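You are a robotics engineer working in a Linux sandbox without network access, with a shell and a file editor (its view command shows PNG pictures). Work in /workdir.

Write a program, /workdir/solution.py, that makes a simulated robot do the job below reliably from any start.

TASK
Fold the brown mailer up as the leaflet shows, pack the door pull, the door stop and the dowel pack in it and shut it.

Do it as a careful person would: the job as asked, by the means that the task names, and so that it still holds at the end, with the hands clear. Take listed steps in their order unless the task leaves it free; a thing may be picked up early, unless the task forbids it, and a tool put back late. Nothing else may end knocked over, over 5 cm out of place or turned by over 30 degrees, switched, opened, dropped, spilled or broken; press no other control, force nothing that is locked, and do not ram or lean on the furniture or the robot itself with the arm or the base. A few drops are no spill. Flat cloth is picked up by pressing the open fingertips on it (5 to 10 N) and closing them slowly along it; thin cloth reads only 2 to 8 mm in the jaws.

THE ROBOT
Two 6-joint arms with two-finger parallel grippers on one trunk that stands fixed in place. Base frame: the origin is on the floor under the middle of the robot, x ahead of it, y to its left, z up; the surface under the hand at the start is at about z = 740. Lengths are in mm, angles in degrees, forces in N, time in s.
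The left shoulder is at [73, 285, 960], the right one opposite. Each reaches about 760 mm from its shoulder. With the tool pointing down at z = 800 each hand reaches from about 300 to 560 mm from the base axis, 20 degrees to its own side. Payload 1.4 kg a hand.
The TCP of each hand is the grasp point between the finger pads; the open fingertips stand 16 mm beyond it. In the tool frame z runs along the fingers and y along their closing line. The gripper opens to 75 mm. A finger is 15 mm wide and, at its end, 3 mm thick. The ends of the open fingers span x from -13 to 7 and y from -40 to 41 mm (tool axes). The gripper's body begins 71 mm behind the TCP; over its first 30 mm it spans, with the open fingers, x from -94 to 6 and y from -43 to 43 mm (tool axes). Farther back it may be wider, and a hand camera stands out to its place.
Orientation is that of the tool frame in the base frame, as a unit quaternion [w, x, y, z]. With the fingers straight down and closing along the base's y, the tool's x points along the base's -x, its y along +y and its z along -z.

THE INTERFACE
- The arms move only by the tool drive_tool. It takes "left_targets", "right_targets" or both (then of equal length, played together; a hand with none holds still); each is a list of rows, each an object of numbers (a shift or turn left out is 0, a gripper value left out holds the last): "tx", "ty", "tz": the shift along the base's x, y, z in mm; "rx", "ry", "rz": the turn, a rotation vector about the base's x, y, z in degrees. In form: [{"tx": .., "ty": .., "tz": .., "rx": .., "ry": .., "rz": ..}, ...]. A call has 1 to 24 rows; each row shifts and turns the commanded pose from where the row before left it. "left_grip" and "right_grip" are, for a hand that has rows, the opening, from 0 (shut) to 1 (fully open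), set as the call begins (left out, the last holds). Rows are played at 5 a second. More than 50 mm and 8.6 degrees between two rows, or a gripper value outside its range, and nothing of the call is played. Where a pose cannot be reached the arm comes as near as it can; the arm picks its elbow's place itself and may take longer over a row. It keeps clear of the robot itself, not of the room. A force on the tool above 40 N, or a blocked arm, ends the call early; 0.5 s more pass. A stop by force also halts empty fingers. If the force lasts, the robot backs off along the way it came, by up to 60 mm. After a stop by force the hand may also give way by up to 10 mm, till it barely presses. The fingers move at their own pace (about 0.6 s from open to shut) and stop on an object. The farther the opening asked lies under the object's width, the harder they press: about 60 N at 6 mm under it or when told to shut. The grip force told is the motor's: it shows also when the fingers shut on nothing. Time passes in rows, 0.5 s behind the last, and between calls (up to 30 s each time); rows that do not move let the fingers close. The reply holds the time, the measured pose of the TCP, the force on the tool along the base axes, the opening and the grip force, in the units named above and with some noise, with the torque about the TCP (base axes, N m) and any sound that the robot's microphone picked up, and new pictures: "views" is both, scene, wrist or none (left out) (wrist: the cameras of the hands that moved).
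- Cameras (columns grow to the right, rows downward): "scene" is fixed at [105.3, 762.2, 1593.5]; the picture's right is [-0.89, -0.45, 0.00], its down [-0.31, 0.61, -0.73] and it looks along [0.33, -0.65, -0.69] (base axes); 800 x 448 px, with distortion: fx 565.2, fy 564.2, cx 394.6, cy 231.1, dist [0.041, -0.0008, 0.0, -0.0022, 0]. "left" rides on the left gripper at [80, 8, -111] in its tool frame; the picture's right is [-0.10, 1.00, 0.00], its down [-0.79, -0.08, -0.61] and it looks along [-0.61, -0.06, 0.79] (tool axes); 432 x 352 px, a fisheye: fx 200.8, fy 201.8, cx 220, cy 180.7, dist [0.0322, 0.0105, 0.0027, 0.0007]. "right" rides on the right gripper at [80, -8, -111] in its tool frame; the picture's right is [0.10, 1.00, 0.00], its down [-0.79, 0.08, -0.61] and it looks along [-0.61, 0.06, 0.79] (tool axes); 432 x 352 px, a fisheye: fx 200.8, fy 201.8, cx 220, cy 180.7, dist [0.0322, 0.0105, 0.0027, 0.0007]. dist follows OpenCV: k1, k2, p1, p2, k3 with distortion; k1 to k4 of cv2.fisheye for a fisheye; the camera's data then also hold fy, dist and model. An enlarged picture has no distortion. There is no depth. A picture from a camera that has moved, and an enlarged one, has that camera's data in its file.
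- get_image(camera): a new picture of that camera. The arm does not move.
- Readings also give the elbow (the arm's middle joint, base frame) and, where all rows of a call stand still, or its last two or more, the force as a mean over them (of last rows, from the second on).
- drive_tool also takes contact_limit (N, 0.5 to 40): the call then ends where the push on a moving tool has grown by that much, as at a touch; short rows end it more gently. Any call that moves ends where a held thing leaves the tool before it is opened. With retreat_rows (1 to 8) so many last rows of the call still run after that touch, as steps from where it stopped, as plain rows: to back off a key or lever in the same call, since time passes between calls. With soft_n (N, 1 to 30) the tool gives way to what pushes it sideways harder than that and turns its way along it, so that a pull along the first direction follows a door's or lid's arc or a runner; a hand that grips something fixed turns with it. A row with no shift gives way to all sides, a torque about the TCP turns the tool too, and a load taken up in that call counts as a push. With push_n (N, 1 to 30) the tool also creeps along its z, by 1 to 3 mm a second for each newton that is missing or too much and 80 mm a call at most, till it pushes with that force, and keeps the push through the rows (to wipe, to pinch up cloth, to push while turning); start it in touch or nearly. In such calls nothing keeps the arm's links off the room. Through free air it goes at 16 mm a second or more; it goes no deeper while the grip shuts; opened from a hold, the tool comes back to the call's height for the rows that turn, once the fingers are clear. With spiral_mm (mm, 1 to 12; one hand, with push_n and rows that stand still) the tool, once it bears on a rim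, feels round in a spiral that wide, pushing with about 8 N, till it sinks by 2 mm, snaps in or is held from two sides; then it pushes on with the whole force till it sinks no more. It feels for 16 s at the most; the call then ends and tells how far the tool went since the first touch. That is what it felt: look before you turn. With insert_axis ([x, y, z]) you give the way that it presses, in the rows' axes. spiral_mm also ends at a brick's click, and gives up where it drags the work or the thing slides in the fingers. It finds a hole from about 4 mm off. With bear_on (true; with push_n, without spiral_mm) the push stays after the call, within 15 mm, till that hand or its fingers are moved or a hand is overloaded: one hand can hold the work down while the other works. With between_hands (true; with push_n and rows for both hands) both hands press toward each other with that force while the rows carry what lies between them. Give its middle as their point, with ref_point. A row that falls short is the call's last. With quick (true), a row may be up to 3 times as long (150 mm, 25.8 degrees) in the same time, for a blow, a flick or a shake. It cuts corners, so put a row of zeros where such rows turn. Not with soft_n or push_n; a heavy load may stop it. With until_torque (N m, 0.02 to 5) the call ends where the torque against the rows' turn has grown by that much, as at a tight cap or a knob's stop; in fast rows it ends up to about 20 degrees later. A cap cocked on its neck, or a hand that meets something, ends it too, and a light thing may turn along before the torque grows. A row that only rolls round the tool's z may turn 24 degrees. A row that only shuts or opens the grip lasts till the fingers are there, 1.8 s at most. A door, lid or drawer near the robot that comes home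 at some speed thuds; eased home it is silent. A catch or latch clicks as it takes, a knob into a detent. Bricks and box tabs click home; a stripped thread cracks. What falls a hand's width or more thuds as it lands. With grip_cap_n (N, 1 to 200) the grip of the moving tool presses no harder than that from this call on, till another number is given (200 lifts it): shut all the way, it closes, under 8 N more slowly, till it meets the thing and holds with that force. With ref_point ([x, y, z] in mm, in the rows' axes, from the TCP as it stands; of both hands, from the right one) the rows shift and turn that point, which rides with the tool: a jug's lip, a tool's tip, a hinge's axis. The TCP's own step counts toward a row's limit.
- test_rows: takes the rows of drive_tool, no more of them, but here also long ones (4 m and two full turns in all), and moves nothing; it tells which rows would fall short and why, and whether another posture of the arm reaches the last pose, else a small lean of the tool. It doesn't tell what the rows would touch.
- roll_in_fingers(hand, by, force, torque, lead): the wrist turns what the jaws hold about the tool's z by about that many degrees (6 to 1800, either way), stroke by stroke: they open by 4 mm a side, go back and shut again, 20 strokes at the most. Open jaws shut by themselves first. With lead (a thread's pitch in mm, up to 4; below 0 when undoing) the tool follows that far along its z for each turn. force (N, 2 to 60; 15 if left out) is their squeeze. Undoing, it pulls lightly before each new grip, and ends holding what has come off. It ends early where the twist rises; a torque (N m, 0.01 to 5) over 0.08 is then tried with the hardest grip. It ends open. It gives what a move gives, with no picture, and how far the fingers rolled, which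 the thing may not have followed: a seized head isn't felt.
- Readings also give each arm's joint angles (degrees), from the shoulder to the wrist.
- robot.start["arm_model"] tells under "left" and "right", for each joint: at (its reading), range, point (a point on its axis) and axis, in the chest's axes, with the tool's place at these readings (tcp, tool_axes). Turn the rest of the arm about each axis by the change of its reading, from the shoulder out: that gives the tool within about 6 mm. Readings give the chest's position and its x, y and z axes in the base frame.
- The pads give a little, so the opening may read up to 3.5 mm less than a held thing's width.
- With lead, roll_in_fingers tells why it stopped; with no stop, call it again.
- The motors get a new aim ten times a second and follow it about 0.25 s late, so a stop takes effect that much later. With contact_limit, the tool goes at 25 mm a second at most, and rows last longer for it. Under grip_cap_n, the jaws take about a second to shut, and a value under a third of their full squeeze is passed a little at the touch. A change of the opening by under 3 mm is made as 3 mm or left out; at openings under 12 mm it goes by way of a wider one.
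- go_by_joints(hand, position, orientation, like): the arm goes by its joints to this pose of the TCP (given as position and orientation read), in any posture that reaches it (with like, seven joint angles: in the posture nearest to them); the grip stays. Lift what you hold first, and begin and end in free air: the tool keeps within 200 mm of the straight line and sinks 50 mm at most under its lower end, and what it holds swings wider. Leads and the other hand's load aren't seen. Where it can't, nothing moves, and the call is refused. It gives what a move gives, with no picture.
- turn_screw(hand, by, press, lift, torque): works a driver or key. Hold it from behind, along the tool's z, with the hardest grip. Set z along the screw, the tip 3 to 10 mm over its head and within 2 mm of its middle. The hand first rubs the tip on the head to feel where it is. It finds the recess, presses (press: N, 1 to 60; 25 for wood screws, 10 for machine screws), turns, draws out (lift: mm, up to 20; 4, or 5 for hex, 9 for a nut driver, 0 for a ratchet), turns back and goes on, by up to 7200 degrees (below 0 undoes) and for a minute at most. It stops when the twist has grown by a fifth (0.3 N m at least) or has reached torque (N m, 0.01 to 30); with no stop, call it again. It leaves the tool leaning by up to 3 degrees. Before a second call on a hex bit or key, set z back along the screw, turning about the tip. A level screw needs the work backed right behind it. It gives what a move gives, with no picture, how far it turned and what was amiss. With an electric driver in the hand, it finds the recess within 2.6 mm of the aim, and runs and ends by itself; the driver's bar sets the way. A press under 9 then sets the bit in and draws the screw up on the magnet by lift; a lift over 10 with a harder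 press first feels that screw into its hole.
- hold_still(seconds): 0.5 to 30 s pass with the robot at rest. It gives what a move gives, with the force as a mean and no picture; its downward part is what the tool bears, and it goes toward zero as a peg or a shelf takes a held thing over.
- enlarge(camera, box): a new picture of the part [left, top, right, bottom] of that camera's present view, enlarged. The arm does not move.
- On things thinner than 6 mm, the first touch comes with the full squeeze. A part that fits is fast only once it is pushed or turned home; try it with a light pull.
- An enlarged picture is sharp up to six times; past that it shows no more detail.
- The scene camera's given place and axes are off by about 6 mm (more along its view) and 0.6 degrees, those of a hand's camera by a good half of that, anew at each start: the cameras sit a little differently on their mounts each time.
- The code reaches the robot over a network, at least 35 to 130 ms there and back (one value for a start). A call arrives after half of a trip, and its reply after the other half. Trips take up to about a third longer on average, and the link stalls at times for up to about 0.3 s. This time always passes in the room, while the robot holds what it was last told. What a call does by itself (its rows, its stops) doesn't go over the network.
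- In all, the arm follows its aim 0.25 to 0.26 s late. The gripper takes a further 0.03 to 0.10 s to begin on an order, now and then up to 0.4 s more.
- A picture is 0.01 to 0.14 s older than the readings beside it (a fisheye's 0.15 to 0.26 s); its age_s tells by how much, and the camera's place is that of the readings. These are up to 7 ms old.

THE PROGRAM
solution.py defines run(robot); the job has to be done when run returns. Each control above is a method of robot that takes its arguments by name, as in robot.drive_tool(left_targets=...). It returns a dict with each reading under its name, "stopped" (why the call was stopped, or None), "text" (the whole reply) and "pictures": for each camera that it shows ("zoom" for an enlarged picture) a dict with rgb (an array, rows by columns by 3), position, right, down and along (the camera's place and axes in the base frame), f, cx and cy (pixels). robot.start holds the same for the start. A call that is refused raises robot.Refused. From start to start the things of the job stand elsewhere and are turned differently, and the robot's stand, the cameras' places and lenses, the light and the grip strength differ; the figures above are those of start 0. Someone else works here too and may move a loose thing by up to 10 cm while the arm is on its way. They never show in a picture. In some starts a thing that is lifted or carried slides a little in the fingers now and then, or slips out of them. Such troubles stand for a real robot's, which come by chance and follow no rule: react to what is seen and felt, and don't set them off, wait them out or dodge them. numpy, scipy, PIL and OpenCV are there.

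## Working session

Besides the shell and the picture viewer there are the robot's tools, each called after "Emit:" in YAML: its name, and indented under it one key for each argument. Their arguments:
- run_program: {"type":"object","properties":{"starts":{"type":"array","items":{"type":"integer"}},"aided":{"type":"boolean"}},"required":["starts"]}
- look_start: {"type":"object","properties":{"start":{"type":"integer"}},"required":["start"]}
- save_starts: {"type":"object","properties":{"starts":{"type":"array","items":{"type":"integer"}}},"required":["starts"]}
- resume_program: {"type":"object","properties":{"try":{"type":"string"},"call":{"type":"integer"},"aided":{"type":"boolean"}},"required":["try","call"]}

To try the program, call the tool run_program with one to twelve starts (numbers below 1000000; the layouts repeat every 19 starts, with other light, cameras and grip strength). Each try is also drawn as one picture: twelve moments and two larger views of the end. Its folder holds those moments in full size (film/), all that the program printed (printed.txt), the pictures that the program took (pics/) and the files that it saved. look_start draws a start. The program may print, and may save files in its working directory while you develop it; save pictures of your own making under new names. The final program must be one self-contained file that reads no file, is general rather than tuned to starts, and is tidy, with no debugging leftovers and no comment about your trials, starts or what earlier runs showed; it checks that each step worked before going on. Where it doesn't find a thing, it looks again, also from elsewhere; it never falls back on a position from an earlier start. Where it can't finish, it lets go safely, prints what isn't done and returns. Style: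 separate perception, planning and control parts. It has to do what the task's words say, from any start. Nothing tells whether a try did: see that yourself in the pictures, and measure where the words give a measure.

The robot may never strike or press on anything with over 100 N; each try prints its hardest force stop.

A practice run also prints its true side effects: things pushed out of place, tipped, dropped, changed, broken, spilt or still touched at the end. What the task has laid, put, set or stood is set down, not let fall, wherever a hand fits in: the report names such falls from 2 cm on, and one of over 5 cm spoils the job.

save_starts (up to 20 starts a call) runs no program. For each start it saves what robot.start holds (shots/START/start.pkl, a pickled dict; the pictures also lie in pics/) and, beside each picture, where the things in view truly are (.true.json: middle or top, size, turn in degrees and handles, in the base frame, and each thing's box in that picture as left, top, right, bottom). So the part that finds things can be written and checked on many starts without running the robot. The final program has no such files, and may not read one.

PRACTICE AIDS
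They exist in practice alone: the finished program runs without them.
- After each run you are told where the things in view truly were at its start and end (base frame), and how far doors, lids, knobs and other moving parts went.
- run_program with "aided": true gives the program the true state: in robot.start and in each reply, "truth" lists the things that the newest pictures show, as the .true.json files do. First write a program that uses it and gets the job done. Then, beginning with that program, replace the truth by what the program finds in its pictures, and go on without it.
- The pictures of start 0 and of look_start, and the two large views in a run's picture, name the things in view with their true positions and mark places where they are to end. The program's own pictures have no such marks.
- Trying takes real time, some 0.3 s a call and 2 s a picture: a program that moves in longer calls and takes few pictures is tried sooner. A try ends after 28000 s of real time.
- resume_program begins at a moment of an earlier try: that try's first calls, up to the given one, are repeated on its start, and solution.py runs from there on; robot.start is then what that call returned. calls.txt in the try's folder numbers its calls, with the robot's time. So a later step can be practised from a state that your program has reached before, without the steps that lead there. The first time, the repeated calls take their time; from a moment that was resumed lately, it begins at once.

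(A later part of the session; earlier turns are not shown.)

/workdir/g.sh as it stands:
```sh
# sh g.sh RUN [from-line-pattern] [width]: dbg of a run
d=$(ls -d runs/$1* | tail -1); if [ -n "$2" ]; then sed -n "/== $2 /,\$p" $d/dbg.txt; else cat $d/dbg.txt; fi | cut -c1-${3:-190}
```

Emit:
run_program:
  starts: [21,35,30,28,19,25,32,29]
  aided: true

```text
start 21: the program ran to its end; ended at 442 s after 186 calls; force stops 0; side effects: none; picture: runs/088_start21/film.png
truly, at the start (base frame, mm): brown mailer middle [381.0, -34.0, 741.0], turned 21.0 degrees; door pull middle [468.0, 334.0, 748.0], turned 106.0 degrees; brown mailer inside top [380.0, -30.0, 743.0], turned 21.0 degrees; door stop middle [218.0, -373.0, 748.0], turned -53.0 degrees; dowel pack middle [570.0, -373.0, 748.0], turned -101.0 degrees; brown mailer left front ear middle [293.0, -175.0, 741.0], turned to -0.0 degrees (shut 90.0, open 0.0); brown mailer front wall middle [418.0, -128.0, 741.0], turned to 0.0 degrees (shut 90.0, open 0.0); brown mailer left outer wall middle [246.0, -87.0, 741.0], turned to 0.0 degrees (shut 90.0, open 0.0); brown mailer left wall top middle [209.0, -102.0, 741.0], turned to 0.0 degrees (shut 90.0, open 0.0); brown mailer left inner wall middle [172.0, -116.0, 741.0], turned to 0.0 degrees (shut 90.0, open 0.0); brown mailer tuck flap middle [274.0, 240.0, 741.0], turned to -0.0 degrees (shut 90.0, open 0.0); leaflet middle [652.0, 355.0, 873.0], turned -91.0 degrees; brown mailer left back ear middle [220.0, 9.0, 741.0], turned to 0.0 degrees (shut 90.0, open 0.0); brown mailer right front ear middle [542.0, -78.0, 741.0], turned to -0.0 degrees (shut 90.0, open 0.0); brown mailer right lid wing middle [424.0, 197.0, 741.0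], turned to 0.0 degrees (shut 90.0, open 0.0); brown mailer back wall middle [344.0, 60.0, 741.0], turned to -0.0 degrees (shut 90.0, open 0.0)
truly, at the end (base frame, mm): brown mailer middle [385.0, -167.0, 742.0], turned -58.0 degrees; door pull middle [394.0, 456.0, 748.0], turned -5.0 degrees; brown mailer inside top [388.0, -165.0, 743.0], turned -58.0 degrees; door stop middle [218.0, -373.0, 748.0], turned -53.0 degrees; dowel pack middle [464.0, -520.0, 748.0], turned -89.0 degrees; brown mailer right front ear middle [373.0, -333.0, 742.0], turned to 0.0 degrees (shut 90.0, open 0.0); brown mailer front wall middle [300.0, -221.0, 742.0], turned to -0.0 degrees (shut 90.0, open 0.0); brown mailer right wall top middle [484.0, -323.0, 742.0], turned to 0.1 degrees (shut 90.0, open 0.0); brown mailer right inner wall middle [505.0, -356.0, 742.0], turned to 0.0 degrees (shut 90.0, open 0.0); brown mailer right outer wall middle [463.0, -289.0, 742.0], turned to -0.0 degrees (shut 90.0, open 0.0); brown mailer left front ear middle [229.0, -107.0, 742.0], turned to 0.0 degrees (shut 90.0, open 0.0); leaflet middle [652.0, 355.0, 873.0], turned -91.0 degrees; brown mailer right back ear middle [540.0, -226.0, 742.0], turned to 0.0 degrees (shut 90.0, open 0.0)
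truly, parts that move: brown mailer left front ear turns from 90 (shut) to 0 (open) degrees: -0 at the start, -0 to -0 on the way, 0 at the end; brown mailer front wall turns from 90 (shut) to 0 (open) degrees: 0 at the start, 0 to 0 on the way, -0 at the end; brown mailer left outer wall turns from 90 (shut) to 0 (open) degrees: 0 at the start, 0 to 0 on the way, -0 at the end; brown mailer left wall top turns from 90 (shut) to 0 (open) degrees: 0 at the start, 0 to 0.1 on the way, 0 at the end; brown mailer left inner wall turns from 90 (shut) to 0 (open) degrees: 0 at the start, 0 to 0 on the way, -0 at the end; brown mailer tuck flap turns from 90 (shut) to 0 (open) degrees: -0 at the start, -0 to -0 on the way, 0 at the end; brown mailer left back ear turns from 90 (shut) to 0 (open) degrees: 0 at the start, 0 to 0 on the way, 0 at the end; brown mailer right front ear turns from 90 (shut) to 0 (open) degrees: -0 at the start, -0 to -0 on the way, 0 at the end
Stopped, because a move was cut short. Not done: slide the mailer into reach; lift the front wall; lift the back wall; fold the back wall up; fold the front wall up; fold the right back ear in; fold the right front ear in; fold the left back ear in; fold the left front ear in; roll the left side wall over and click it home; roll the right side wall over and click it home; pack the door pull; pack the door stop; pack the dowel pack; shut the lid.

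start 35: the program ran to its end; ended at 320 s after 145 calls; force stops 0; side effects: none; picture: runs/088_start35/film.png
truly, at the start (base frame, mm): brown mailer middle [493.0, -71.0, 741.0], turned 154.0 degrees; door pull middle [527.0, 212.0, 748.0], turned -147.0 degrees; brown mailer inside top [491.0, -75.0, 743.0], turned 154.0 degrees; door stop middle [488.0, -489.0, 748.0], turned -29.0 degrees; dowel pack middle [620.0, -494.0, 748.0], turned -170.0 degrees; brown mailer tuck flap middle [363.0, -336.0, 741.0], turned to -0.0 degrees (shut 90.0, open 0.0); brown mailer right front ear middle [417.0, 77.0, 741.0], turned to -0.0 degrees (shut 90.0, open 0.0); brown mailer right lid wing middle [293.0, -196.0, 741.0], turned to 0.0 degrees (shut 90.0, open 0.0); brown mailer lid middle [405.0, -250.0, 741.0], turned to -0.0 degrees (shut 90.0, open 0.0); brown mailer right inner wall middle [292.0, 28.0, 741.0], turned to -0.0 degrees (shut 90.0, open 0.0); brown mailer right wall top middle [327.0, 10.0, 741.0], turned to 0.0 degrees (shut 90.0, open 0.0)
truly, at the end (base frame, mm): brown mailer middle [511.0, -74.0, 742.0], turned -175.0 degrees; door pull middle [380.0, 455.0, 748.0], turned -63.0 degrees; brown mailer inside top [511.0, -78.0, 743.0], turned -175.0 degrees; door stop middle [488.0, -489.0, 748.0], turned -29.0 degrees; dowel pack middle [620.0, -494.0, 748.0], turned -170.0 degrees; brown mailer right lid wing middle [406.0, -285.0, 742.0], turned to 0.0 degrees (shut 90.0, open 0.0); brown mailer tuck flap middle [539.0, -367.0, 742.0], turned to 0.0 degrees (shut 90.0, open 0.0); brown mailer right back ear middle [387.0, -186.0, 742.0], turned to 0.0 degrees (shut 90.0, open 0.0); brown mailer lid middle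 [530.0, -273.0, 741.0], turned to 0.0 degrees (shut 90.0, open 0.0); brown mailer right inner wall middle [288.0, -95.0, 742.0], turned to 0.0 degrees (shut 90.0, open 0.0); brown mailer right wall top middle [327.0, -92.0, 742.0], turned to 0.1 degrees (shut 90.0, open 0.0)
truly, parts that move: brown mailer tuck flap turns from 90 (shut) to 0 (open) degrees: -0 at the start, -0 to -0 on the way, 0 at the end; brown mailer right front ear turns from 90 (shut) to 0 (open) degrees: -0 at the start, -0 to -0 on the way, 0 at the end; brown mailer right lid wing turns from 90 (shut) to 0 (open) degrees: 0 at the start, 0 to 0 on the way, 0 at the end; brown mailer lid turns from 90 (shut) to 0 (open) degrees: -0 at the start, -0 to -0 on the way, 0 at the end; brown mailer right inner wall turns from 90 (shut) to 0 (open) degrees: -0 at the start, -0 to -0 on the way, 0 at the end; brown mailer right wall top turns from 90 (shut) to 0 (open) degrees: 0 at the start, 0 to 0.1 on the way, 0.1 at the end; brown mailer left lid wing turns from 90 (shut) to 0 (open) degrees: 0 at the start, 0 to 0 on the way, 0 at the end; brown mailer back wall turns from 90 (shut) to 0 (open) degrees: -0 at the start, -0 to -0 on the way, -0 at the end
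Stopped, because the mailer cannot be slid to where it is to be folded. Not done: slide the mailer into reach; lift the front wall; lift the back wall; fold the back wall up; fold the front wall up; fold the right back ear in; fold the right front ear in; fold the left back ear in; fold the left front ear in; roll the left side wall over and click it home; roll the right side wall over and click it home; pack the door pull; pack the door stop; pack the dowel pack; shut the lid.

start 30: the program ran to its end; ended at 563 s after 200 calls; force stops 0; side effects: none; picture: runs/088_start30/film.png
truly, at the start (base frame, mm): brown mailer middle [489.0, -19.0, 741.0], turned 130.0 degrees; door pull middle [545.0, 238.0, 748.0], turned -53.0 degrees; brown mailer inside top [486.0, -22.0, 743.0], turned 130.0 degrees; door stop middle [419.0, -429.0, 748.0], turned -135.0 degrees; dowel pack middle [718.0, -415.0, 748.0], turned -90.0 degrees; brown mailer lid middle [338.0, -149.0, 741.0], turned to -0.0 degrees (shut 90.0, open 0.0); brown mailer tuck flap middle [265.0, -210.0, 741.0], turned to -0.0 degrees (shut 90.0, open 0.0); brown mailer left lid wing middle [418.0, -244.0, 741.0], turned to 0.0 degrees (shut 90.0, open 0.0); brown mailer back wall middle [413.0, -85.0, 741.0], turned to -0.0 degrees (shut 90.0, open 0.0); brown mailer left back ear middle [501.0, -186.0, 741.0], turned to 0.0 degrees (shut 90.0, open 0.0); brown mailer right lid wing middle [257.0, -54.0, 741.0], turned to 0.0 degrees (shut 90.0, open 0.0); brown mailer right back ear middle [327.0, 18.0, 741.0], turned to 0.0 degrees (shut 90.0, open 0.0); brown mailer left outer wall middle [583.0, -130.0, 741.0], turned to 0.0 degrees (shut 90.0, open 0.0); brown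 mailer left wall top middle [609.0, -160.0, 741.0], turned to 0.0 degrees (shut 90.0, open 0.0); brown mailer right inner wall middle [344.0, 151.0, 741.0], turned to 0.0 degrees (shut 90.0, open 0.0); brown mailer left inner wall middle [635.0, -190.0, 741.0], turned to 0.0 degrees (shut 90.0, open 0.0)
truly, at the end (base frame, mm): brown mailer middle [428.0, 114.0, 742.0], turned -168.0 degrees; brown mailer inside top [429.0, 110.0, 743.0], turned -168.0 degrees; door stop middle [419.0, -429.0, 748.0], turned -135.0 degrees; dowel pack middle [718.0, -415.0, 748.0], turned -90.0 degrees; brown mailer right front ear middle [278.0, 179.0, 758.0], turned to 0.0 degrees (shut 90.0, open 0.0); brown mailer front wall middle [408.0, 208.0, 759.0], turned to 28.2 degrees (shut 90.0, open 0.0); brown mailer right lid wing middle [338.0, -57.0, 848.0], turned to -1.0 degrees (shut 90.0, open 0.0); brown mailer tuck flap middle [471.0, -88.0, 923.0], turned to 1.4 degrees (shut 90.0, open 0.0)
truly, parts that move: brown mailer lid turns from 90 (shut) to 0 (open) degrees: -0 at the start, -1.3 to 3.9 on the way, 0.2 at the end; brown mailer tuck flap turns from 90 (shut) to 0 (open) degrees: -0 at the start, -0 to 1.4 on the way, 1.4 at the end; brown mailer left lid wing turns from 90 (shut) to 0 (open) degrees: 0 at the start, 0 to 0 on the way, 0 at the end; brown mailer back wall turns from 90 (shut) to 0 (open) degrees: -0 at the start, -0 to 125.2 on the way, 51.6 at the end; brown mailer left back ear turns from 90 (shut) to 0 (open) degrees: 0 at the start, 0 to 0.1 on the way, 0.1 at the end; brown mailer right lid wing turns from 90 (shut) to 0 (open) degrees: 0 at the start, -1 to 1.4 on the way, -1 at the end; brown mailer right back ear turns from 90 (shut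) to 0 (open) degrees: 0 at the start, 0 to 7.9 on the way, 0.2 at the end; brown mailer left outer wall turns from 90 (shut) to 0 (open) degrees: 0 at the start, 0 to 0 on the way, 0 at the end
Stopped, because the mailer cannot be made out. Not done: fold the back wall up; fold the front wall up; fold the right back ear in; fold the right front ear in; fold the left back ear in; fold the left front ear in; roll the left side wall over and click it home; roll the right side wall over and click it home; pack the door pull; pack the door stop; pack the dowel pack; shut the lid.

start 28: the program ran to its end; ended at 351 s after 159 calls; force stops 0; side effects: none; picture: runs/088_start28/film.png
truly, at the start (base frame, mm): brown mailer middle [402.0, 36.0, 741.0], turned 24.0 degrees; door pull middle [512.0, 413.0, 748.0], turned -178.0 degrees; brown mailer inside top [400.0, 40.0, 743.0], turned 24.0 degrees; door stop middle [385.0, -252.0, 748.0], turned -24.0 degrees; dowel pack middle [632.0, -178.0, 748.0], turned -175.0 degrees; brown mailer left front ear middle [320.0, -109.0, 741.0], turned to -0.0 degrees (shut 90.0, open 0.0); brown mailer left outer wall middle [269.0, -23.0, 741.0], turned to -0.0 degrees (shut 90.0, open 0.0); brown mailer left wall top middle [233.0, -39.0, 741.0], turned to 0.0 degrees (shut 90.0, open 0.0); brown mailer left inner wall middle [197.0, -55.0, 741.0], turned to 0.0 degrees (shut 90.0, open 0.0); brown mailer front wall middle [443.0, -55.0, 741.0], turned to 0.0 degrees (shut 90.0, open 0.0); brown mailer lid middle [320.0, 218.0, 741.0], turned to -0.0 degrees (shut 90.0, open 0.0); brown mailer back wall middle [361.0, 128.0, 741.0], turned to -0.0 degrees (shut 90.0, open 0.0); brown mailer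 left lid wing middle [207.0, 168.0, 741.0], turned to 0.0 degrees (shut 90.0, open 0.0); brown mailer left back ear middle [239.0, 72.0, 741.0], turned to 0.0 degrees (shut 90.0, open 0.0); brown mailer tuck flap middle [282.0, 305.0, 741.0], turned to -0.0 degrees (shut 90.0, open 0.0); brown mailer right lid wing middle [434.0, 269.0, 741.0], turned to 0.0 degrees (shut 90.0, open 0.0)
truly, at the end (base frame, mm): brown mailer middle [392.0, 34.0, 742.0], turned 22.0 degrees; door pull middle [512.0, 413.0, 748.0], turned -178.0 degrees; brown mailer inside top [391.0, 38.0, 743.0], turned 22.0 degrees; door stop middle [251.0, -500.0, 748.0], turned 78.0 degrees; dowel pack middle [369.0, -528.0, 748.0], turned 144.0 degrees; brown mailer tuck flap middle [280.0, 307.0, 742.0], turned to 0.0 degrees (shut 90.0, open 0.0); brown mailer lid middle [316.0, 219.0, 742.0], turned to 0.0 degrees (shut 90.0, open 0.0); brown mailer right lid wing middle [431.0, 267.0, 742.0], turned to 0.0 degrees (shut 90.0, open 0.0); brown mailer left lid wing middle [201.0, 172.0, 742.0], turned to 0.0 degrees (shut 90.0, open 0.0); brown mailer back wall middle [354.0, 128.0, 742.0], turned to -0.0 degrees (shut 90.0, open 0.0); brown mailer right back ear middle [478.0, 177.0, 742.0], turned to 0.0 degrees (shut 90.0, open 0.0); brown mailer left front ear middle [306.0, -108.0, 742.0], turned to 0.0 degrees (shut 90.0, open 0.0)
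truly, parts that move: brown mailer left front ear turns from 90 (shut) to 0 (open) degrees: -0 at the start, -0 to -0 on the way, 0 at the end; brown mailer left outer wall turns from 90 (shut) to 0 (open) degrees: -0 at the start, -0 to -0 on the way, -0 at the end; brown mailer left wall top turns from 90 (shut) to 0 (open) degrees: 0 at the start, 0 to 0 on the way, 0 at the end; brown mailer left inner wall turns from 90 (shut) to 0 (open) degrees: 0 at the start, 0 to 0 on the way, 0 at the end; brown mailer front wall turns from 90 (shut) to 0 (open) degrees: 0 at the start, 0 to 0 on the way, -0 at the end; brown mailer lid turns from 90 (shut) to 0 (open) degrees: -0 at the start, -0 to -0 on the way, 0 at the end; brown mailer back wall turns from 90 (shut) to 0 (open) degrees: -0 at the start, -0 to -0 on the way, -0 at the end; brown mailer left lid wing turns from 90 (shut) to 0 (open) degrees: 0 at the start, 0 to 0 on the way, 0 at the end
Stopped, because a move was cut short. Not done: slide the mailer into reach; lift the front wall; lift the back wall; fold the back wall up; fold the front wall up; fold the right back ear in; fold the right front ear in; fold the left back ear in; fold the left front ear in; roll the left side wall over and click it home; roll the right side wall over and click it home; pack the door pull; pack the door stop; pack the dowel pack; shut the lid.

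start 19: the program ran to its end; ended at 1276 s after 521 calls; force stops 0; side effects: fittings front is still touched; fittings right inner is still touched; picture: runs/088_start19/film.png
truly, at the start (base frame, mm): brown mailer middle [299.0, -92.0, 741.0], turned -79.0 degrees; door pull middle [461.0, 186.0, 748.0], turned -121.0 degrees; brown mailer inside top [303.0, -91.0, 743.0], turned -79.0 degrees; door stop middle [433.0, -444.0, 748.0], turned -87.0 degrees; dowel pack middle [536.0, -273.0, 748.0], turned 114.0 degrees; brown mailer left outer wall middle [271.0, 51.0, 741.0], turned to 0.0 degrees (shut 90.0, open 0.0); brown mailer left front ear middle [176.0, 20.0, 741.0], turned to -0.0 degrees (shut 90.0, open 0.0); brown mailer left wall top middle [263.0, 90.0, 741.0], turned to 0.0 degrees (shut 90.0, open 0.0); brown mailer front wall middle [201.0, -111.0, 741.0], turned to 0.0 degrees (shut 90.0, open 0.0); brown mailer left back ear middle [370.0, 59.0, 741.0], turned to 0.0 degrees (shut 90.0, open 0.0); brown mailer left inner wall middle [255.0, 128.0, 741.0], turned to 0.0 degrees (shut 90.0, open 0.0); brown mailer back wall middle [398.0, -72.0, 741.0], turned to -0.0 degrees (shut 90.0, open 0.0); brown mailer right outer wall middle [328.0, -234.0, 741.0], turned to -0.0 degrees (shut 90.0, open 0.0); brown mailer right wall top middle [336.0, -273.0, 741.0], turned to 0.0 degrees (shut 90.0, open 0.0); brown mailer right inner wall middle [344.0, -311.0, 741.0], turned to 0.0 degrees (shut 90.0, open 0.0); brown mailer right front ear middle [229.0, -242.0, 741.0], turned to -0.0 degrees (shut 90.0, open 0.0)
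truly, at the end (base frame, mm): brown mailer middle [427.0, 44.0, 741.0], turned -84.0 degrees; door pull middle [453.0, 478.0, 748.0], turned -5.0 degrees; brown mailer inside top [431.0, 45.0, 743.0], turned -84.0 degrees; door stop middle [433.0, -444.0, 748.0], turned -87.0 degrees; dowel pack middle [342.0, -455.0, 748.0], turned 91.0 degrees; brown mailer right inner wall middle [436.0, -38.0, 784.0], turned to 49.4 degrees (shut 90.0, open 0.0); brown mailer right front ear middle [404.0, -64.0, 776.0], turned to 89.5 degrees (shut 90.0, open 0.0); brown mailer right outer wall middle [439.0, -64.0, 778.0], turned to 89.0 degrees (shut 90.0, open 0.0); brown mailer right wall top middle [439.0, -61.0, 814.0], turned to 97.8 degrees (shut 90.0, open 0.0); brown mailer right back ear middle [474.0, -56.0, 777.0], turned to 89.9 degrees (shut 90.0, open 0.0); brown mailer front wall middle [364.0, 37.0, 778.0], turned to 90.7 degrees (shut 90.0, open 0.0); brown mailer left wall top middle [415.0, 149.0, 815.0], turned to 90.3 degrees (shut 90.0, open 0.0); brown mailer left inner wall middle [416.0, 145.0, 778.0], turned to 89.1 degrees (shut 90.0, open 0.0); brown mailer left outer wall middle [415.0, 152.0, 778.0], turned to 89.6 degrees (shut 90.0, open 0.0); brown mailer right lid wing middle [508.0, -72.0, 877.0], turned to 0.4 degrees (shut 90.0, open 0.0); brown mailer back wall middle [492.0, 52.0, 778.0], turned to 88.6 degrees (shut 90.0, open 0.0)
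truly, parts that move: brown mailer left outer wall turns from 90 (shut) to 0 (open) degrees: 0 at the start, 0 to 90.3 on the way, 89.6 at the end; brown mailer left front ear turns from 90 (shut) to 0 (open) degrees: -0 at the start, -12.8 to 152.2 on the way, 89.6 at the end; brown mailer left wall top turns from 90 (shut) to 0 (open) degrees: 0 at the start, 0 to 96 on the way, 90.3 at the end; brown mailer front wall turns from 90 (shut) to 0 (open) degrees: 0 at the start, 0 to 141.2 on the way, 90.7 at the end; brown mailer left back ear turns from 90 (shut) to 0 (open) degrees: 0 at the start, -75.3 to 141.3 on the way, 89.6 at the end; brown mailer left inner wall turns from 90 (shut) to 0 (open) degrees: 0 at the start, 0 to 109.5 on the way, 89.1 at the end; brown mailer back wall turns from 90 (shut) to 0 (open) degrees: -0 at the start, -0 to 161.7 on the way, 88.6 at the end; brown mailer right outer wall turns from 90 (shut) to 0 (open) degrees: -0 at the start, -0 to 90.3 on the way, 89 at the end

start 25: the program ran to its end; ended at 528 s after 220 calls; force stops 0; side effects: none; picture: runs/088_start25/film.png
truly, at the start (base frame, mm): brown mailer middle [382.0, -18.0, 741.0], turned -46.0 degrees; door pull middle [469.0, 416.0, 748.0], turned -95.0 degrees; brown mailer inside top [385.0, -15.0, 743.0], turned -46.0 degrees; door stop middle [324.0, -284.0, 748.0], turned -139.0 degrees; dowel pack middle [658.0, -227.0, 748.0], turned 120.0 degrees; brown mailer left outer wall middle [281.0, 86.0, 741.0], turned to 0.0 degrees (shut 90.0, open 0.0); brown mailer left wall top middle [253.0, 115.0, 741.0], turned to 0.0 degrees (shut 90.0, open 0.0); brown mailer left back ear middle [359.0, 147.0, 741.0], turned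 to 0.0 degrees (shut 90.0, open 0.0); brown mailer left inner wall middle [225.0, 143.0, 741.0], turned to 0.0 degrees (shut 90.0, open 0.0); brown mailer left front ear middle [218.0, 9.0, 741.0], turned to -0.0 degrees (shut 90.0, open 0.0); brown mailer left lid wing middle [438.0, 211.0, 741.0], turned to 0.0 degrees (shut 90.0, open 0.0); brown mailer back wall middle [454.0, 53.0, 741.0], turned to -0.0 degrees (shut 90.0, open 0.0); brown mailer front wall middle [310.0, -88.0, 741.0], turned to 0.0 degrees (shut 90.0, open 0.0); brown mailer lid middle [525.0, 122.0, 741.0], turned to -0.0 degrees (shut 90.0, open 0.0); brown mailer tuck flap middle [593.0, 189.0, 741.0], turned to -0.0 degrees (shut 90.0, open 0.0); brown mailer right back ear middle [547.0, -44.0, 741.0], turned to 0.0 degrees (shut 90.0, open 0.0)
truly, at the end (base frame, mm): brown mailer middle [362.0, 107.0, 742.0], turned -162.0 degrees; door pull middle [414.0, 481.0, 748.0], turned 57.0 degrees; brown mailer inside top [364.0, 103.0, 743.0], turned -162.0 degrees; door stop middle [320.0, -394.0, 748.0], turned 160.0 degrees; dowel pack middle [484.0, -459.0, 748.0], turned -170.0 degrees; brown mailer front wall middle [331.0, 202.0, 742.0], turned to 0.0 degrees (shut 90.0, open 0.0); brown mailer left front ear middle [458.0, 243.0, 742.0], turned to 0.0 degrees (shut 90.0, open 0.0); brown mailer right front ear middle [204.0, 159.0, 742.0], turned to 0.2 degrees (shut 90.0, open 0.0); brown mailer right lid wing middle [289.0, -68.0, 852.0], turned to -1.3 degrees (shut 90.0, open 0.0); brown mailer tuck flap middle [424.0, -80.0, 931.0], turned to 0.6 degrees (shut 90.0, open 0.0)
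truly, parts that move: brown mailer left outer wall turns from 90 (shut) to 0 (open) degrees: 0 at the start, 0 to 0.1 on the way, 0 at the end; brown mailer left wall top turns from 90 (shut) to 0 (open) degrees: 0 at the start, 0 to 0 on the way, 0 at the end; brown mailer left back ear turns from 90 (shut) to 0 (open) degrees: 0 at the start, 0 to 0.1 on the way, 0.1 at the end; brown mailer left inner wall turns from 90 (shut) to 0 (open) degrees: 0 at the start, 0 to 0 on the way, 0 at the end; brown mailer left front ear turns from 90 (shut) to 0 (open) degrees: -0 at the start, -0 to -0 on the way, 0 at the end; brown mailer left lid wing turns from 90 (shut) to 0 (open) degrees: 0 at the start, 0 to 0.1 on the way, 0.1 at the end; brown mailer back wall turns from 90 (shut) to 0 (open) degrees: -0 at the start, -0.1 to 125.4 on the way, 54.8 at the end; brown mailer front wall turns from 90 (shut) to 0 (open) degrees: 0 at the start, 0 to 0.1 on the way, 0 at the end
Stopped, because the right arm cannot reach there. Not done: fold the back wall up; fold the front wall up; fold the right back ear in; fold the right front ear in; fold the left back ear in; fold the left front ear in; roll the left side wall over and click it home; roll the right side wall over and click it home; pack the door pull; pack the door stop; pack the dowel pack; shut the lid.

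start 32: the program ran to its end; ended at 519 s after 189 calls; force stops 1, the hardest at 40 N; side effects: none; picture: runs/088_start32/film.png
truly, at the start (base frame, mm): brown mailer middle [391.0, -43.0, 741.0], turned -131.0 degrees; door pull middle [493.0, 400.0, 748.0], turned -93.0 degrees; brown mailer inside top [394.0, -46.0, 743.0], turned -131.0 degrees; door stop middle [296.0, -409.0, 748.0], turned -58.0 degrees; dowel pack middle [652.0, -384.0, 748.0], turned -60.0 degrees; brown mailer right back ear middle [377.0, -209.0, 741.0], turned to 0.0 degrees (shut 90.0, open 0.0); brown mailer front wall middle [315.0, 23.0, 741.0], turned to 0.0 degrees (shut 90.0, open 0.0); brown mailer left front ear middle [405.0, 123.0, 741.0], turned to -0.0 degrees (shut 90.0, open 0.0); brown mailer right wall top middle [268.0, -182.0, 741.0], turned to 0.0 degrees (shut 90.0, open 0.0); brown mailer right inner wall middle [242.0, -211.0, 741.0], turned to 0.0 degrees (shut 90.0, open 0.0); brown mailer right outer wall middle [295.0, -152.0, 741.0], turned to 0.0 degrees (shut 90.0, open 0.0); brown mailer right lid wing middle [458.0, -268.0, 741.0], turned to 0.0 degrees (shut 90.0, open 0.0); brown mailer left outer wall middle [486.0, 66.0, 741.0], turned to 0.0 degrees (shut 90.0, open 0.0); brown mailer right front ear middle [228.0, -78.0, 741.0], turned to -0.0 degrees (shut 90.0, open 0.0); brown mailer left wall top middle [513.0, 96.0, 741.0], turned to 0.0 degrees (shut 90.0, open 0.0); brown mailer back wall middle [466.0, -109.0, 741.0], turned to -0.0 degrees (shut 90.0, open 0.0)
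truly, at the end (base frame, mm): brown mailer middle [349.0, -30.0, 741.0], turned 144.0 degrees; door pull middle [449.0, 484.0, 748.0], turned 55.0 degrees; brown mailer inside top [346.0, -34.0, 743.0], turned 144.0 degrees; door stop middle [296.0, -409.0, 748.0], turned -58.0 degrees; dowel pack middle [652.0, -384.0, 748.0], turned -60.0 degrees; brown mailer left lid wing middle [425.0, -137.0, 876.0], turned to -0.0 degrees (shut 90.0, open 0.0); brown mailer left back ear middle [411.0, -166.0, 778.0], turned to -30.4 degrees (shut 90.0, open 0.0); brown mailer lid middle [324.0, -65.0, 875.0], turned to 1.7 degrees (shut 90.0, open 0.0); brown mailer tuck flap middle [334.0, -51.0, 969.0], turned to -0.6 degrees (shut 90.0, open 0.0); brown mailer right front ear middle [298.0, 128.0, 742.0], turned to 0.9 degrees (shut 90.0, open 0.0); brown mailer back wall middle [314.0, -78.0, 778.0], turned to 98.5 degrees (shut 90.0, open 0.0)
truly, parts that move: brown mailer right back ear turns from 90 (shut) to 0 (open) degrees: 0 at the start, -74.8 to 7.8 on the way, -30.4 at the end; brown mailer front wall turns from 90 (shut) to 0 (open) degrees: 0 at the start, 0 to 0.8 on the way, 0.7 at the end; brown mailer left front ear turns from 90 (shut) to 0 (open) degrees: -0 at the start, -0 to -0 on the way, 0 at the end; brown mailer right wall top turns from 90 (shut) to 0 (open) degrees: 0 at the start, 0 to 0 on the way, 0 at the end; brown mailer right inner wall turns from 90 (shut) to 0 (open) degrees: 0 at the start, 0 to 0 on the way, 0 at the end; brown mailer right outer wall turns from 90 (shut) to 0 (open) degrees: 0 at the start, -0.2 to 0.2 on the way, -0 at the end; brown mailer right lid wing turns from 90 (shut) to 0 (open) degrees: 0 at the start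, 0 to 0.1 on the way, 0.1 at the end; brown mailer left outer wall turns from 90 (shut) to 0 (open) degrees: 0 at the start, 0 to 0.2 on the way, 0 at the end
Stopped, because the mailer cannot be made out. Not done: fold the front wall up; fold the right back ear in; fold the right front ear in; fold the left back ear in; fold the left front ear in; roll the left side wall over and click it home; roll the right side wall over and click it home; pack the door pull; pack the door stop; pack the dowel pack; shut the lid.

start 29: the program ran to its end; ended at 595 s after 219 calls; force stops 0; side effects: none; picture: runs/088_start29/film.png
truly, at the start (base frame, mm): brown mailer middle [464.0, 186.0, 741.0], turned 154.0 degrees; door pull middle [502.0, 425.0, 748.0], turned -131.0 degrees; brown mailer inside top [462.0, 182.0, 743.0], turned 154.0 degrees; door stop middle [545.0, -324.0, 748.0], turned -153.0 degrees; dowel pack middle [394.0, -235.0, 748.0], turned 30.0 degrees; brown mailer tuck flap middle [333.0, -78.0, 741.0], turned to -0.0 degrees (shut 90.0, open 0.0); brown mailer right back ear middle [300.0, 156.0, 741.0], turned to 0.0 degrees (shut 90.0, open 0.0); brown mailer right outer wall middle [334.0, 250.0, 741.0], turned to -0.0 degrees (shut 90.0, open 0.0); brown mailer right wall top middle [298.0, 268.0, 741.0], turned to 0.0 degrees (shut 90.0, open 0.0); brown mailer back wall middle [419.0, 96.0, 741.0], turned to -0.0 degrees (shut 90.0, open 0.0); brown mailer right lid wing middle [264.0, 62.0, 741.0], turned to 0.0 degrees (shut 90.0, open 0.0); brown mailer lid middle [375.0, 7.0, 741.0], turned to -0.0 degrees (shut 90.0, open 0.0); brown mailer right inner wall middle [263.0, 285.0, 741.0], turned to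 0.0 degrees (shut 90.0, open 0.0); brown mailer right front ear middle [388.0, 334.0, 741.0], turned to -0.0 degrees (shut 90.0, open 0.0); brown mailer front wall middle [508.0, 276.0, 741.0], turned to 0.0 degrees (shut 90.0, open 0.0); brown mailer left lid wing middle [487.0, -48.0, 741.0], turned to 0.0 degrees (shut 90.0, open 0.0)
truly, at the end (base frame, mm): brown mailer middle [447.0, 283.0, 742.0], turned 158.0 degrees; door pull middle [449.0, 510.0, 748.0], turned -30.0 degrees; brown mailer inside top [446.0, 279.0, 743.0], turned 158.0 degrees; door stop middle [492.0, -455.0, 748.0], turned 160.0 degrees; dowel pack middle [351.0, -405.0, 748.0], turned -50.0 degrees; brown mailer right front ear middle [358.0, 421.0, 759.0], turned to -0.0 degrees (shut 90.0, open 0.0); brown mailer right inner wall middle [239.0, 366.0, 742.0], turned to -0.0 degrees (shut 90.0, open 0.0); brown mailer right wall top middle [276.0, 352.0, 742.0], turned to 0.0 degrees (shut 90.0, open 0.0); brown mailer right outer wall middle [313.0, 337.0, 741.0], turned to -0.0 degrees (shut 90.0, open 0.0); brown mailer right back ear middle [291.0, 253.0, 769.0], turned to -0.2 degrees (shut 90.0, open 0.0); brown mailer right lid wing middle [276.0, 190.0, 846.0], turned to -0.3 degrees (shut 90.0, open 0.0); brown mailer front wall middle [483.0, 372.0, 760.0], turned to 30.4 degrees (shut 90.0, open 0.0); brown mailer back wall middle [415.0, 202.0, 770.0], turned to 50.5 degrees (shut 90.0, open 0.0); brown mailer lid middle [392.0, 144.0, 846.0], turned to 0.2 degrees (shut 90.0, open 0.0); brown mailer tuck flap middle [369.0, 88.0, 920.0], turned to 1.1 degrees (shut 90.0, open 0.0); brown mailer left front ear middle [607.0, 321.0, 759.0], turned to -0.0 degrees (shut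 90.0, open 0.0)
truly, parts that move: brown mailer tuck flap turns from 90 (shut) to 0 (open) degrees: -0 at the start, -0 to 1.2 on the way, 1.1 at the end; brown mailer right back ear turns from 90 (shut) to 0 (open) degrees: 0 at the start, -0.2 to 8.7 on the way, -0.2 at the end; brown mailer right outer wall turns from 90 (shut) to 0 (open) degrees: -0 at the start, -0 to 0.4 on the way, -0 at the end; brown mailer right wall top turns from 90 (shut) to 0 (open) degrees: 0 at the start, -0.1 to 0.1 on the way, 0 at the end; brown mailer back wall turns from 90 (shut) to 0 (open) degrees: -0 at the start, -0.1 to 124.6 on the way, 50.5 at the end; brown mailer right lid wing turns from 90 (shut) to 0 (open) degrees: 0 at the start, -0.3 to 1.4 on the way, -0.3 at the end; brown mailer lid turns from 90 (shut) to 0 (open) degrees: -0 at the start, -1.2 to 4.2 on the way, 0.2 at the end; brown mailer right inner wall turns from 90 (shut) to 0 (open) degrees: 0 at the start, 0 to 0 on the way, -0 at the end
Stopped, because the left arm cannot reach there. Not done: fold the back wall up; fold the front wall up; fold the right back ear in; fold the right front ear in; fold the left back ear in; fold the left front ear in; roll the left side wall over and click it home; roll the right side wall over and click it home; pack the door pull; pack the door stop; pack the dowel pack; shut the lid.
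```

```bash
cd /workdir; for s in 21 35 28; do echo "#### $s"; sh g.sh 088_start$s 5 230 | grep -v '   true ' | head -32; done
```

```text
#### 21
[101] == 5 slide the mailer into reach  t=229 cpu=15
[104] see q 0.97 376 -38 21 d [-0.1 -0.5] -0.1 
[108] see q 0.91 375 -38 21 d [-0.9 -0.7] -0.1 
[117] see q 0.98 430 -144 18 d [-1.3 -2.9] -0.8 
[121] see q 0.97 432 -144 19 d [ 0.2 -2.9] -0.7 
[130] see q 0.06 0.98 379 -172 -58 d [ 0.4 -2.3] 0.1 
[134] see q 0.99 380 -173 -58 d [ 1.7 -1.6] 0.2 
[135] STOP None ["left hand out of reach, approached as far as the arm can: row 4 (row 4: the arm would meet the robot's body; short by 7.0 mm and 0.0 degrees)"]
[135] SETBACK a move was cut short ['slide_blank:2194', 'stroke:2208', 'go:1204']
[135]  l tip [-187.3  -85.4   29.5] err [0. 0. 0.] [0. 0. 0.] gap 0.0
[135]  r tip [183.1  77.7  21.8] err [0. 0. 0.] [0. 0. 0.] gap 0.0
[136]  TRUE 381 -170 -57.7 tilt 0 
[144] see q 0.98 379 -172 -58 d [ 0.3 -2.6] 0.1 
[148] see q 0.99 380 -172 -58 d [ 1.6 -1.6] 0.2 
[149] STOP None ["left hand out of reach, approached as far as the arm can: row 4 (row 4: the arm would meet the robot's body; short by 7.0 mm and 0.0 degrees)"]
[149] SETBACK a move was cut short ['slide_blank:2194', 'stroke:2208', 'go:1204']
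[149]  l tip [-185.   -86.7   30. ] err [0. 0. 0.] [0. 0. 0.] gap 0.0
[149]  r tip [183.6  79.6  23.6] err [0. 0. 0.] [0. 0. 0.] gap 0.0
[150]  TRUE 381 -170 -57.7 tilt 0 
[159] see q 0.97 379 -172 -58 d [ 0.2 -2.3] 0.1 
[163] see q 0.99 380 -172 -58 d [ 1.4 -1.6] 0.2 
[164] STOP None ["left hand out of reach, approached as far as the arm can: row 4 (row 4: the arm would meet the robot's body; short by 7.0 mm and 0.0 degrees)"]
[164] SETBACK a move was cut short ['slide_blank:2194', 'stroke:2208', 'go:1204']
[164]  l tip [-185.9  -85.5   29.6] err [0. 0. 0.] [0. 0. 0.] gap 0.0
[164]  r tip [183.4  77.4  22.4] err [0. 0. 0.] [0. 0. 0.] gap 0.0
[165]  TRUE 381 -170 -57.7 tilt 0 
[173] see q 0.97 379 -172 -58 d [ 0.3 -2.3] 0.1 
[177] see q 0.99 380 -172 -58 d [ 1.6 -1.5] 0.2 
[178] STOP None ["left hand out of reach, approached as far as the arm can: row 4 (row 4: the arm would meet the robot's body; short by 6.0 mm and 0.0 degrees)"]
[178] SETBACK a move was cut short ['slide_blank:2194', 'stroke:2208', 'go:1204']
[178]  l tip [-185.4  -86.2   28.9] err [0. 0. 0.] [0. 0. 0.] gap 0.0
[178]  r tip [183.3  78.2  24.4] err [0. 0. 0.] [0. 0. 0.] gap 0.0
#### 35
[84] == 5 slide the mailer into reach  t=182 cpu=22
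[87] see q 0.98 497 -79 152 d [2.1 0.9] -0.2 
[91] see q 0.97 500 -81 153 d [-0.5  1.1] -0.1 
[96] STOP None ['left hand out of reach, approached as far as the arm can: row 8 (row 8: the arm would meet the other arm; short by 17.0 mm and 0.0 degrees)']
[96] SETBACK a move was cut short ['slide_blank:2194', 'stroke:2221', 'go:1204']
[96]  l tip [174.9 -70.   74.6] err [0. 0. 0.] [0. 0. 0.] gap 0.0
[96]  r tip [-132.7  138.3   92.6] err [0. 0. 0.] [0. 0. 0.] gap 0.0
[97]  TRUE 518 -88 -177.3 tilt 0 
[98] STOP None ['left hand out of reach, approached as far as the arm can: row 3 (row 3: the arm would meet the other arm; short by 14.0 mm and 0.0 degrees)']
[105] see q 0.06 0.99 518 -88 -178 d [0.  0.1] -0.5 
[109] see q 0.98 520 -88 -178 d [-2.5  0.5] -0.5 
[113] STOP None ['left hand out of reach, approached as far as the arm can: row 7 (row 7: the arm would meet the other arm; short by 18.0 mm and 0.0 degrees)']
[113] SETBACK a move was cut short ['slide_blank:2194', 'stroke:2221', 'go:1204']
[113]  l tip [175.3 -64.4  66.3] err [0. 0. 0.] [0. 0. 0.] gap 0.0
[113]  r tip [-132.1  141.2   70.3] err [0. 0. 0.] [0. 0. 0.] gap 0.0
[114]  TRUE 518 -84 -176.3 tilt 0 
[115] STOP None ['left hand out of reach, approached as far as the arm can: row 3 (row 3: the arm would meet the other arm; short by 14.0 mm and 0.0 degrees)']
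[122] see q 0.07 0.99 516 -85 -176 d [1.7 0.7] -0.1 
[126] see q 0.98 520 -84 -176 d [-1.9  0.8] 0.1 
[130] STOP None ['left hand out of reach, approached as far as the arm can: row 6 (row 6: the arm would meet the other arm; short by 4.0 mm and 0.0 degrees)']
[130] SETBACK a move was cut short ['slide_blank:2194', 'stroke:2221', 'go:1204']
[130]  l tip [173.7 -64.9  61.8] err [0. 0. 0.] [0. 0. 0.] gap 0.0
[130]  r tip [-129.2  139.9   38.6] err [0. 0. 0.] [0. 0. 0.] gap 0.0
[131]  TRUE 518 -83 -176.3 tilt 0 
[132] STOP None ['left hand out of reach, approached as far as the arm can: row 3 (row 3: the arm would meet the other arm; short by 20.0 mm and 1.0 degrees)']
[139] see q 0.06 0.98 516 -83 -176 d [2.2 0.5] 0.4 
[139] SETBACK the mailer cannot be slid to where it is to be folded ['slide_blank:2194', 'plan_stroke:1652']
[139]  l tip [ 222.4 -565.   234.2] err [-3.1  5.9 14.2] [-0.9  1.3  0.3] gap 0.0
[139]  r tip [ 57.1  57.4 194.6] err [ 0.6 -2.3 -0.2] [-0.5  0.   0. ] gap 0.0
[140]  TRUE 518 -83 -176.3 tilt 0 
[145] END t=320
#### 28
[102] == 5 slide the mailer into reach  t=216 cpu=13
[104] see q 0.99 400 44 25 d [ 0.1 -0.6] 0.0 
[106] STOP None ["left hand out of reach, approached as far as the arm can: row 22 (row 22: the arm would meet the robot's body; short by 9.0 mm and 3.0 degrees)"]
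[106] SETBACK a move was cut short ['slide_blank:2194', 'stroke:2204', 'go:1204']
[106]  l tip [-126.2  148.1   73.1] err [0. 0. 0.] [0. 0. 0.] gap 0.2
[106]  r tip [184.  -83.2  70.4] err [ 1.3 -0.5  0.4] [-0.  -0.1 -0.1] gap 0.0
[107]  TRUE 399 45 25.4 tilt 0 
[115] see q 0.99 399 43 25 d [-0.6 -1.3] -0.2 
[119] see q 0.96 402 45 25 d [ 1.9 -1.4] 0.1 
[120] STOP None ["left hand out of reach, approached as far as the arm can: row 4 (row 4: the arm would meet the robot's body; short by 12.0 mm and 1.0 degrees)"]
[120] SETBACK a move was cut short ['slide_blank:2194', 'stroke:2208', 'go:1204']
[120]  l tip [-143.   147.8   34.5] err [0. 0. 0.] [0. 0. 0.] gap 0.2
[120]  r tip [180.3 -87.5  22.1] err [0. 0. 0.] [0. 0. 0.] gap 0.0
[121]  TRUE 399 45 25.4 tilt 0 
[129] see q 0.99 393 43 24 d [-0.2 -1.1] -0.3 
[134] see q 0.96 395 43 24 d [ 2.  -1.5] -0.1 
[135] STOP None ["left hand out of reach, approached as far as the arm can: row 4 (row 4: the arm would meet the robot's body; short by 12.0 mm and 0.0 degrees)"]
[135] SETBACK a move was cut short ['slide_blank:2194', 'stroke:2208', 'go:1204']
[135]  l tip [-143.9  146.2   34.7] err [0. 0. 0.] [0. 0. 0.] gap 0.2
[135]  r tip [181.4 -87.8  23.6] err [0. 0. 0.] [0. 0. 0.] gap 0.0
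[136]  TRUE 392 44 24.4 tilt 0 
[145] see q 0.97 390 42 24 d [ 0.1 -1.1] 0.1 
[150] see q 0.97 392 42 24 d [ 2.3 -1.3] 0.3 
[151] STOP None ["left hand out of reach, approached as far as the arm can: row 3 (row 3: the arm would meet the robot's body; short by 9.0 mm and 0.0 degrees)"]
[151] SETBACK a move was cut short ['slide_blank:2194', 'stroke:2208', 'go:1204']
[151]  l tip [-142.7  147.9   42.2] err [0. 0. 0.] [0. 0. 0.] gap 0.2
[151]  r tip [178.5 -86.7  31.9] err [0. 0. 0.] [0. 0. 0.] gap 0.0
[152]  TRUE 389 43 23.4 tilt 0 
[159] END t=351
```

```bash
cd /workdir && for s in 30 25 32 29; do echo "#### $s"; sh g.sh 088_start$s 5 200 | grep -v '   true ' | grep -v ' tip ' | head -22; done
```

```text
#### 30
[84] == 5 slide the mailer into reach  t=171 cpu=11
[87] see q 1.00 492 -40 128 d [0.1 0.6] 0.0 
[91] see q 0.97 493 -40 128 d [-0.8 -0.3] 0.0 
[98] see q 0.99 472 21 165 d [-0.3 -0.9] -0.8 
[102] see q 0.98 473 20 165 d [-1.   0.2] -0.7 
[110] see q 0.99 440 -56 -141 d [ 1.1 -0.9] -0.6 
[110] == 6 lift the front wall  t=236 cpu=13
[112] see q 0.98 440 -55 -141 d [ 0.6 -1.5] -0.8 
[123] see front/35 q 0.98 441 -56 -140 d [-0.3 -0.6] -0.4 front=27(32)
[123] == 7 lift the back wall  t=267 cpu=14
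[125] see front/124 q 0.95 441 -57 -141 d [0.1 0.2] -0.4 front=31(32)
[136] see back/151 base+back/66 q 0.97 442 -56 -141 d [-0.4 -0.3] -0.8 front=30(32) back=21(20) Rbe=16(0)
[136] == 8 fold the back wall up  t=300 cpu=16
[140] see back/341 base+back/263 q 0.94 442 -56 -141 d [-0.2  0.1] -0.9 front=29(32) back=22(20) Rbe=15
[143] see q 0.95 444 -61 -140 d [2.4 2.1] 0.7 front=29(28) back=21(20) Rbe=8(0)
[159] NOT SEEN back/279 Lbe/16 Rbe/17 q -0.03 0.15 0.13 -0.03 444 -61 -140 d [ 20.2 155.3] 29.7 front=29 back=86(52) Rbe=8(0)
[161] NOT SEEN back/279 Lbe/16 Rbe/17 q 0.07 0.25 0.27 0.09 444 -61 -140 d [ 20.2 155.3] 29.7 front=29 back=86(52) Rbe=8(0)
[163] NOT SEEN back/279 Lbe/16 Rbe/17 q 0.11 0.37 0.38 0.11 444 -61 -140 d [ 20.2 155.3] 29.7 front=29 back=86(52) Rbe=8(0)
[163] SETBACK the mailer cannot be made out ['fold_back_wall:2319', 'inspect:1929']
[164]  TRUE 437 96 -170.1 tilt 0 back=52
[170] NOT SEEN back/279 Lbe/16 Rbe/17 front/10 lid/181 tuck/45 Rfe/11 Rw/36 Lfe/11 Lw/29 base+back/-1 q 0.04 0.16 0.18 0.04 444 -61 -140 d [ 20.2 155.3] 29.7 front=29(28) back=86(52) Rbe=8(0)
[172] NOT SEEN back/279 Lbe/16 Rbe/17 front/10 lid/181 tuck/45 Rfe/11 Rw/36 Lfe/11 Lw/29 base+back/-1 q 0.15 0.22 0.22 0.15 444 -61 -140 d [ 20.2 155.3] 29.7 front=29(28) back=86(52) Rbe=8(0)
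#### 25
[120] == 5 slide the mailer into reach  t=260 cpu=13
[122] see q 0.98 383 -16 -46 d [0.5 1. ] 0.1 
[126] see q 0.96 384 -17 -46 d [1.4 0.4] 0.1 
[134] see q 0.98 385 -31 -130 d [-0.3  1.3] -0.2 
[134] == 6 lift the front wall  t=296 cpu=14
[136] see q 0.99 383 -31 -130 d [ 0.3 -0.1] -0.2 
[149] see front/7 q 0.94 390 -33 -130 d [-2.3  3.3] -0.3 front=33(0)
[149] == 7 lift the back wall  t=330 cpu=15
[151] see front/72 q 0.97 388 -34 -130 d [-0.1  1.9] -0.1 
[164] see back/160 base+back/100 q 0.99 389 -33 -130 d [-0.7  0.9] -0.2 back=20(20) Rbe=17(-0)
[164] == 8 fold the back wall up  t=365 cpu=17
[168] see back/312 base+back/254 q 0.94 388 -27 -130 d [-4.1 -3.2] -0.2 back=21(20) Rbe=15(-0)
[171] see q 0.87 391 -37 -130 d [1.6 2.5] -0.0 back=21(20) Rbe=9
[187] NOT SEEN back/287 Lbe/17 Rbe/21 q 0.03 0.05 0.03 0.03 391 -37 -130 d [ 17.6 147.6] 32.0 back=86(55) Rbe=9(-0)
[189] NOT SEEN back/287 Lbe/17 Rbe/21 q 0.09 0.16 0.20 0.10 391 -37 -130 d [ 17.6 147.6] 32.0 back=86(55) Rbe=9(-0)
[191] NOT SEEN back/287 Lbe/17 Rbe/21 q 0.11 0.15 0.18 0.12 391 -37 -130 d [ 17.6 147.6] 32.0 back=86(55) Rbe=9(-0)
[191] SETBACK the mailer cannot be made out ['fold_back_wall:2319', 'inspect:1929']
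[192]  TRUE 362 108 -161.8 tilt 0 back=55
[198] NOT SEEN back/287 Lbe/17 Rbe/21 lid/194 tuck/46 Rw/34 Lw/30 base+back/-1 q 0.07 0.50 0.51 0.07 391 -37 -130 d [ 17.6 147.6] 32.0 back=86(55) Rbe=9(-0)
[200] see back/228 Lbe/3 Rbe/29 lid/149 tuck/26 Rw/67 Lw/3 base+back/164 q 0.14 0.95 365 108 -162 d [-2.4  1. ] 0.3 back=55(55)
[200] SETBACK the right arm cannot reach there ['fold_back_wall:2284', 'travel:1228']
[201]  TRUE 362 108 -161.8 tilt 0 back=55
#### 32
[90] == 5 slide the mailer into reach  t=198 cpu=10
[93] see q 0.99 391 -44 -132 d [-2.1  0.8] 0.1 
[93] == 6 lift the front wall  t=206 cpu=10
[95] see q 0.97 390 -42 -132 d [-2.3 -0.7] -0.0 
[101] STOP stopped in row 7 (right hand): the force on the tool passed its limit at 40 N (the readings are from after the stop); the commanded pose is now the measured one []
[101] SETBACK a move was cut short ['lift_wall:2253', 'go:1204']
[102]  TRUE 392 -47 -131.6 tilt 0 
[110] see front/6 q 0.94 396 -46 -132 d [-3.4  2.9] 0.1 front=32(0)
[110] == 7 lift the back wall  t=242 cpu=11
[112] see front/55 q 0.96 393 -46 -131 d [-0.9  0.7] 0.2 
[126] see back/137 base+back/88 q 0.96 394 -45 -132 d [-2.   1.8] 1.0 back=21(20) Rbe=15(-0)
[126] == 8 fold the back wall up  t=279 cpu=13
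[130] see back/351 base+back/279 q 0.97 393 -44 -132 d [-1.6  0.1] 0.9 back=21(20) Rbe=15
[133] see q 0.90 393 -49 -132 d [1.4 1.8] 0.7 back=20(21) Rbe=9(-0)
[150] see back/163 Lbe/0 Rbe/2 q 0.76 0.76 0.77 0.76 398 -49 -132 d [-1.7  5.4] 0.1 back=101(89) lid=-0(13) tuck=-3(13) Rbe=-53(-39) Lbe=1(-39)
[150] == 9 fold the front wall up  t=351 cpu=22
[151] SETBACK the right arm finds no free way ['fold_front_wall:2335', 'travel:1260']
[152]  TRUE 393 -47 -131.6 tilt 0 back=89 Lbe=-39 lid=14 tuck=14
[158] NOT SEEN back/163 lid/64 tuck/35 Rbe/2 Rw/14 Lbe/0 Lw/10 front/-1 q 0.23 0.29 0.31 0.23 398 -49 -132 d [-29.9 -72. ] 43.1 back=101(114) Rbe=-53(-30) Lbe=1(-30)
[160] NOT SEEN back/163 lid/64 tuck/35 Rbe/2 Rw/14 Lbe/0 Lw/10 front/-1 q 0.08 0.33 0.35 0.08 398 -49 -132 d [-35.1 -53.2] 57.1 back=101(118) Rbe=-53(-30) Lbe=1(-30)
[162] NOT SEEN back/163 lid/64 tuck/35 Rbe/2 Rw/14 Lbe/0 Lw/10 front/-1 q 0.12 0.13 0.12 0.12 398 -49 -132 d [-39.6 -29.4] 73.1 back=101(121) Rbe=-53(-30)
[162] SETBACK the mailer cannot be made out ['fold_front_wall:2323', 'inspect:1929']
#### 29
[113] == 5 slide the mailer into reach  t=243 cpu=14
[115] see q 0.99 456 187 154 d [ 0.2 -0.7] 0.1 
[119] see q 0.94 457 187 154 d [-0.5 -1.1] 0.1 
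[127] see q 0.98 419 -35 -141 d [-0.3  0.6] 0.3 
[127] == 6 lift the front wall  t=277 cpu=15
[129] see q 0.95 418 -33 -141 d [-0.8 -1.6] 0.0 
[140] see front/28 q 0.94 419 -35 -141 d [-0.3  0.1] 0.4 front=27(32)
[140] == 7 lift the back wall  t=309 cpu=16
[142] see front/109 q 0.93 419 -35 -141 d [-0.2  0.5] 0.4 front=33(32)
[155] see back/157 base+back/44 q 0.97 420 -36 -141 d [-1.6  0.8] 0.3 front=28(32) back=22(20) Rbe=15(-0)
[155] == 8 fold the back wall up  t=344 cpu=18
[159] see back/353 base+back/275 q 0.89 419 -36 -141 d [-0.5  0.3] 0.2 front=27(32) back=22(20) Rbe=20 Lbe=8(0) Lw=6
[162] see q 0.96 421 -40 -141 d [0.8 2.8] 0.2 front=27(31) back=20(20) Rbe=9 Lbe=7(0)
[178] NOT SEEN back/248 Lbe/17 Rbe/13 q -0.06 0.17 0.21 0.00 421 -40 -141 d [ 14.5 160.2] 27.2 front=27(31) back=86(52) Rbe=9(-0) Lbe=7(0)
[180] NOT SEEN back/248 Lbe/17 Rbe/13 q 0.09 0.25 0.25 0.07 421 -40 -141 d [ 14.5 160.2] 27.2 front=27 back=86(52) Rbe=9(-0) Lbe=7(0)
[182] NOT SEEN back/248 Lbe/17 Rbe/13 q 0.17 0.35 0.37 0.18 421 -40 -141 d [ 14.5 160.2] 27.2 front=27 back=86(52) Rbe=9(-0) Lbe=7(0)
[182] SETBACK the mailer cannot be made out ['fold_back_wall:2319', 'inspect:1929']
[183]  TRUE 402 120 -167.9 tilt 0 back=52
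[189] NOT SEEN back/248 Lbe/17 Rbe/13 front/10 lid/169 tuck/41 Rfe/11 Rw/32 Lfe/10 Lw/26 base+back/-1 q 0.10 0.23 0.27 0.10 421 -40 -141 d [ 14.5 160.2] 27.2 front=27(31) back=86(52) Rbe=9(-0) Lbe=7(0
[191] NOT SEEN back/248 Lbe/17 Rbe/13 front/10 lid/169 tuck/41 Rfe/11 Rw/32 Lfe/10 Lw/26 base+back/-1 q 0.16 0.25 0.27 0.16 421 -40 -141 d [ 14.5 160.2] 27.2 front=27(31) back=86(52) Rbe=9(-0) Lbe=7(0
[193] see back/32 Lbe/3 Rbe/5 front/16 lid/24 tuck/26 Rfe/1 Rw/4 Lfe/6 Lw/4 base+back/86 q -0.35 0.79 0.90 365 109 -169 d [38.4  3. ] -1.2 front=75 back=45(52) lid=128(0) Rfe=57(0) Rbe=10(-0) Lfe=6 Lb
[193] SETBACK the right arm cannot reach there ['fold_back_wall:2284', 'travel:1228']
```

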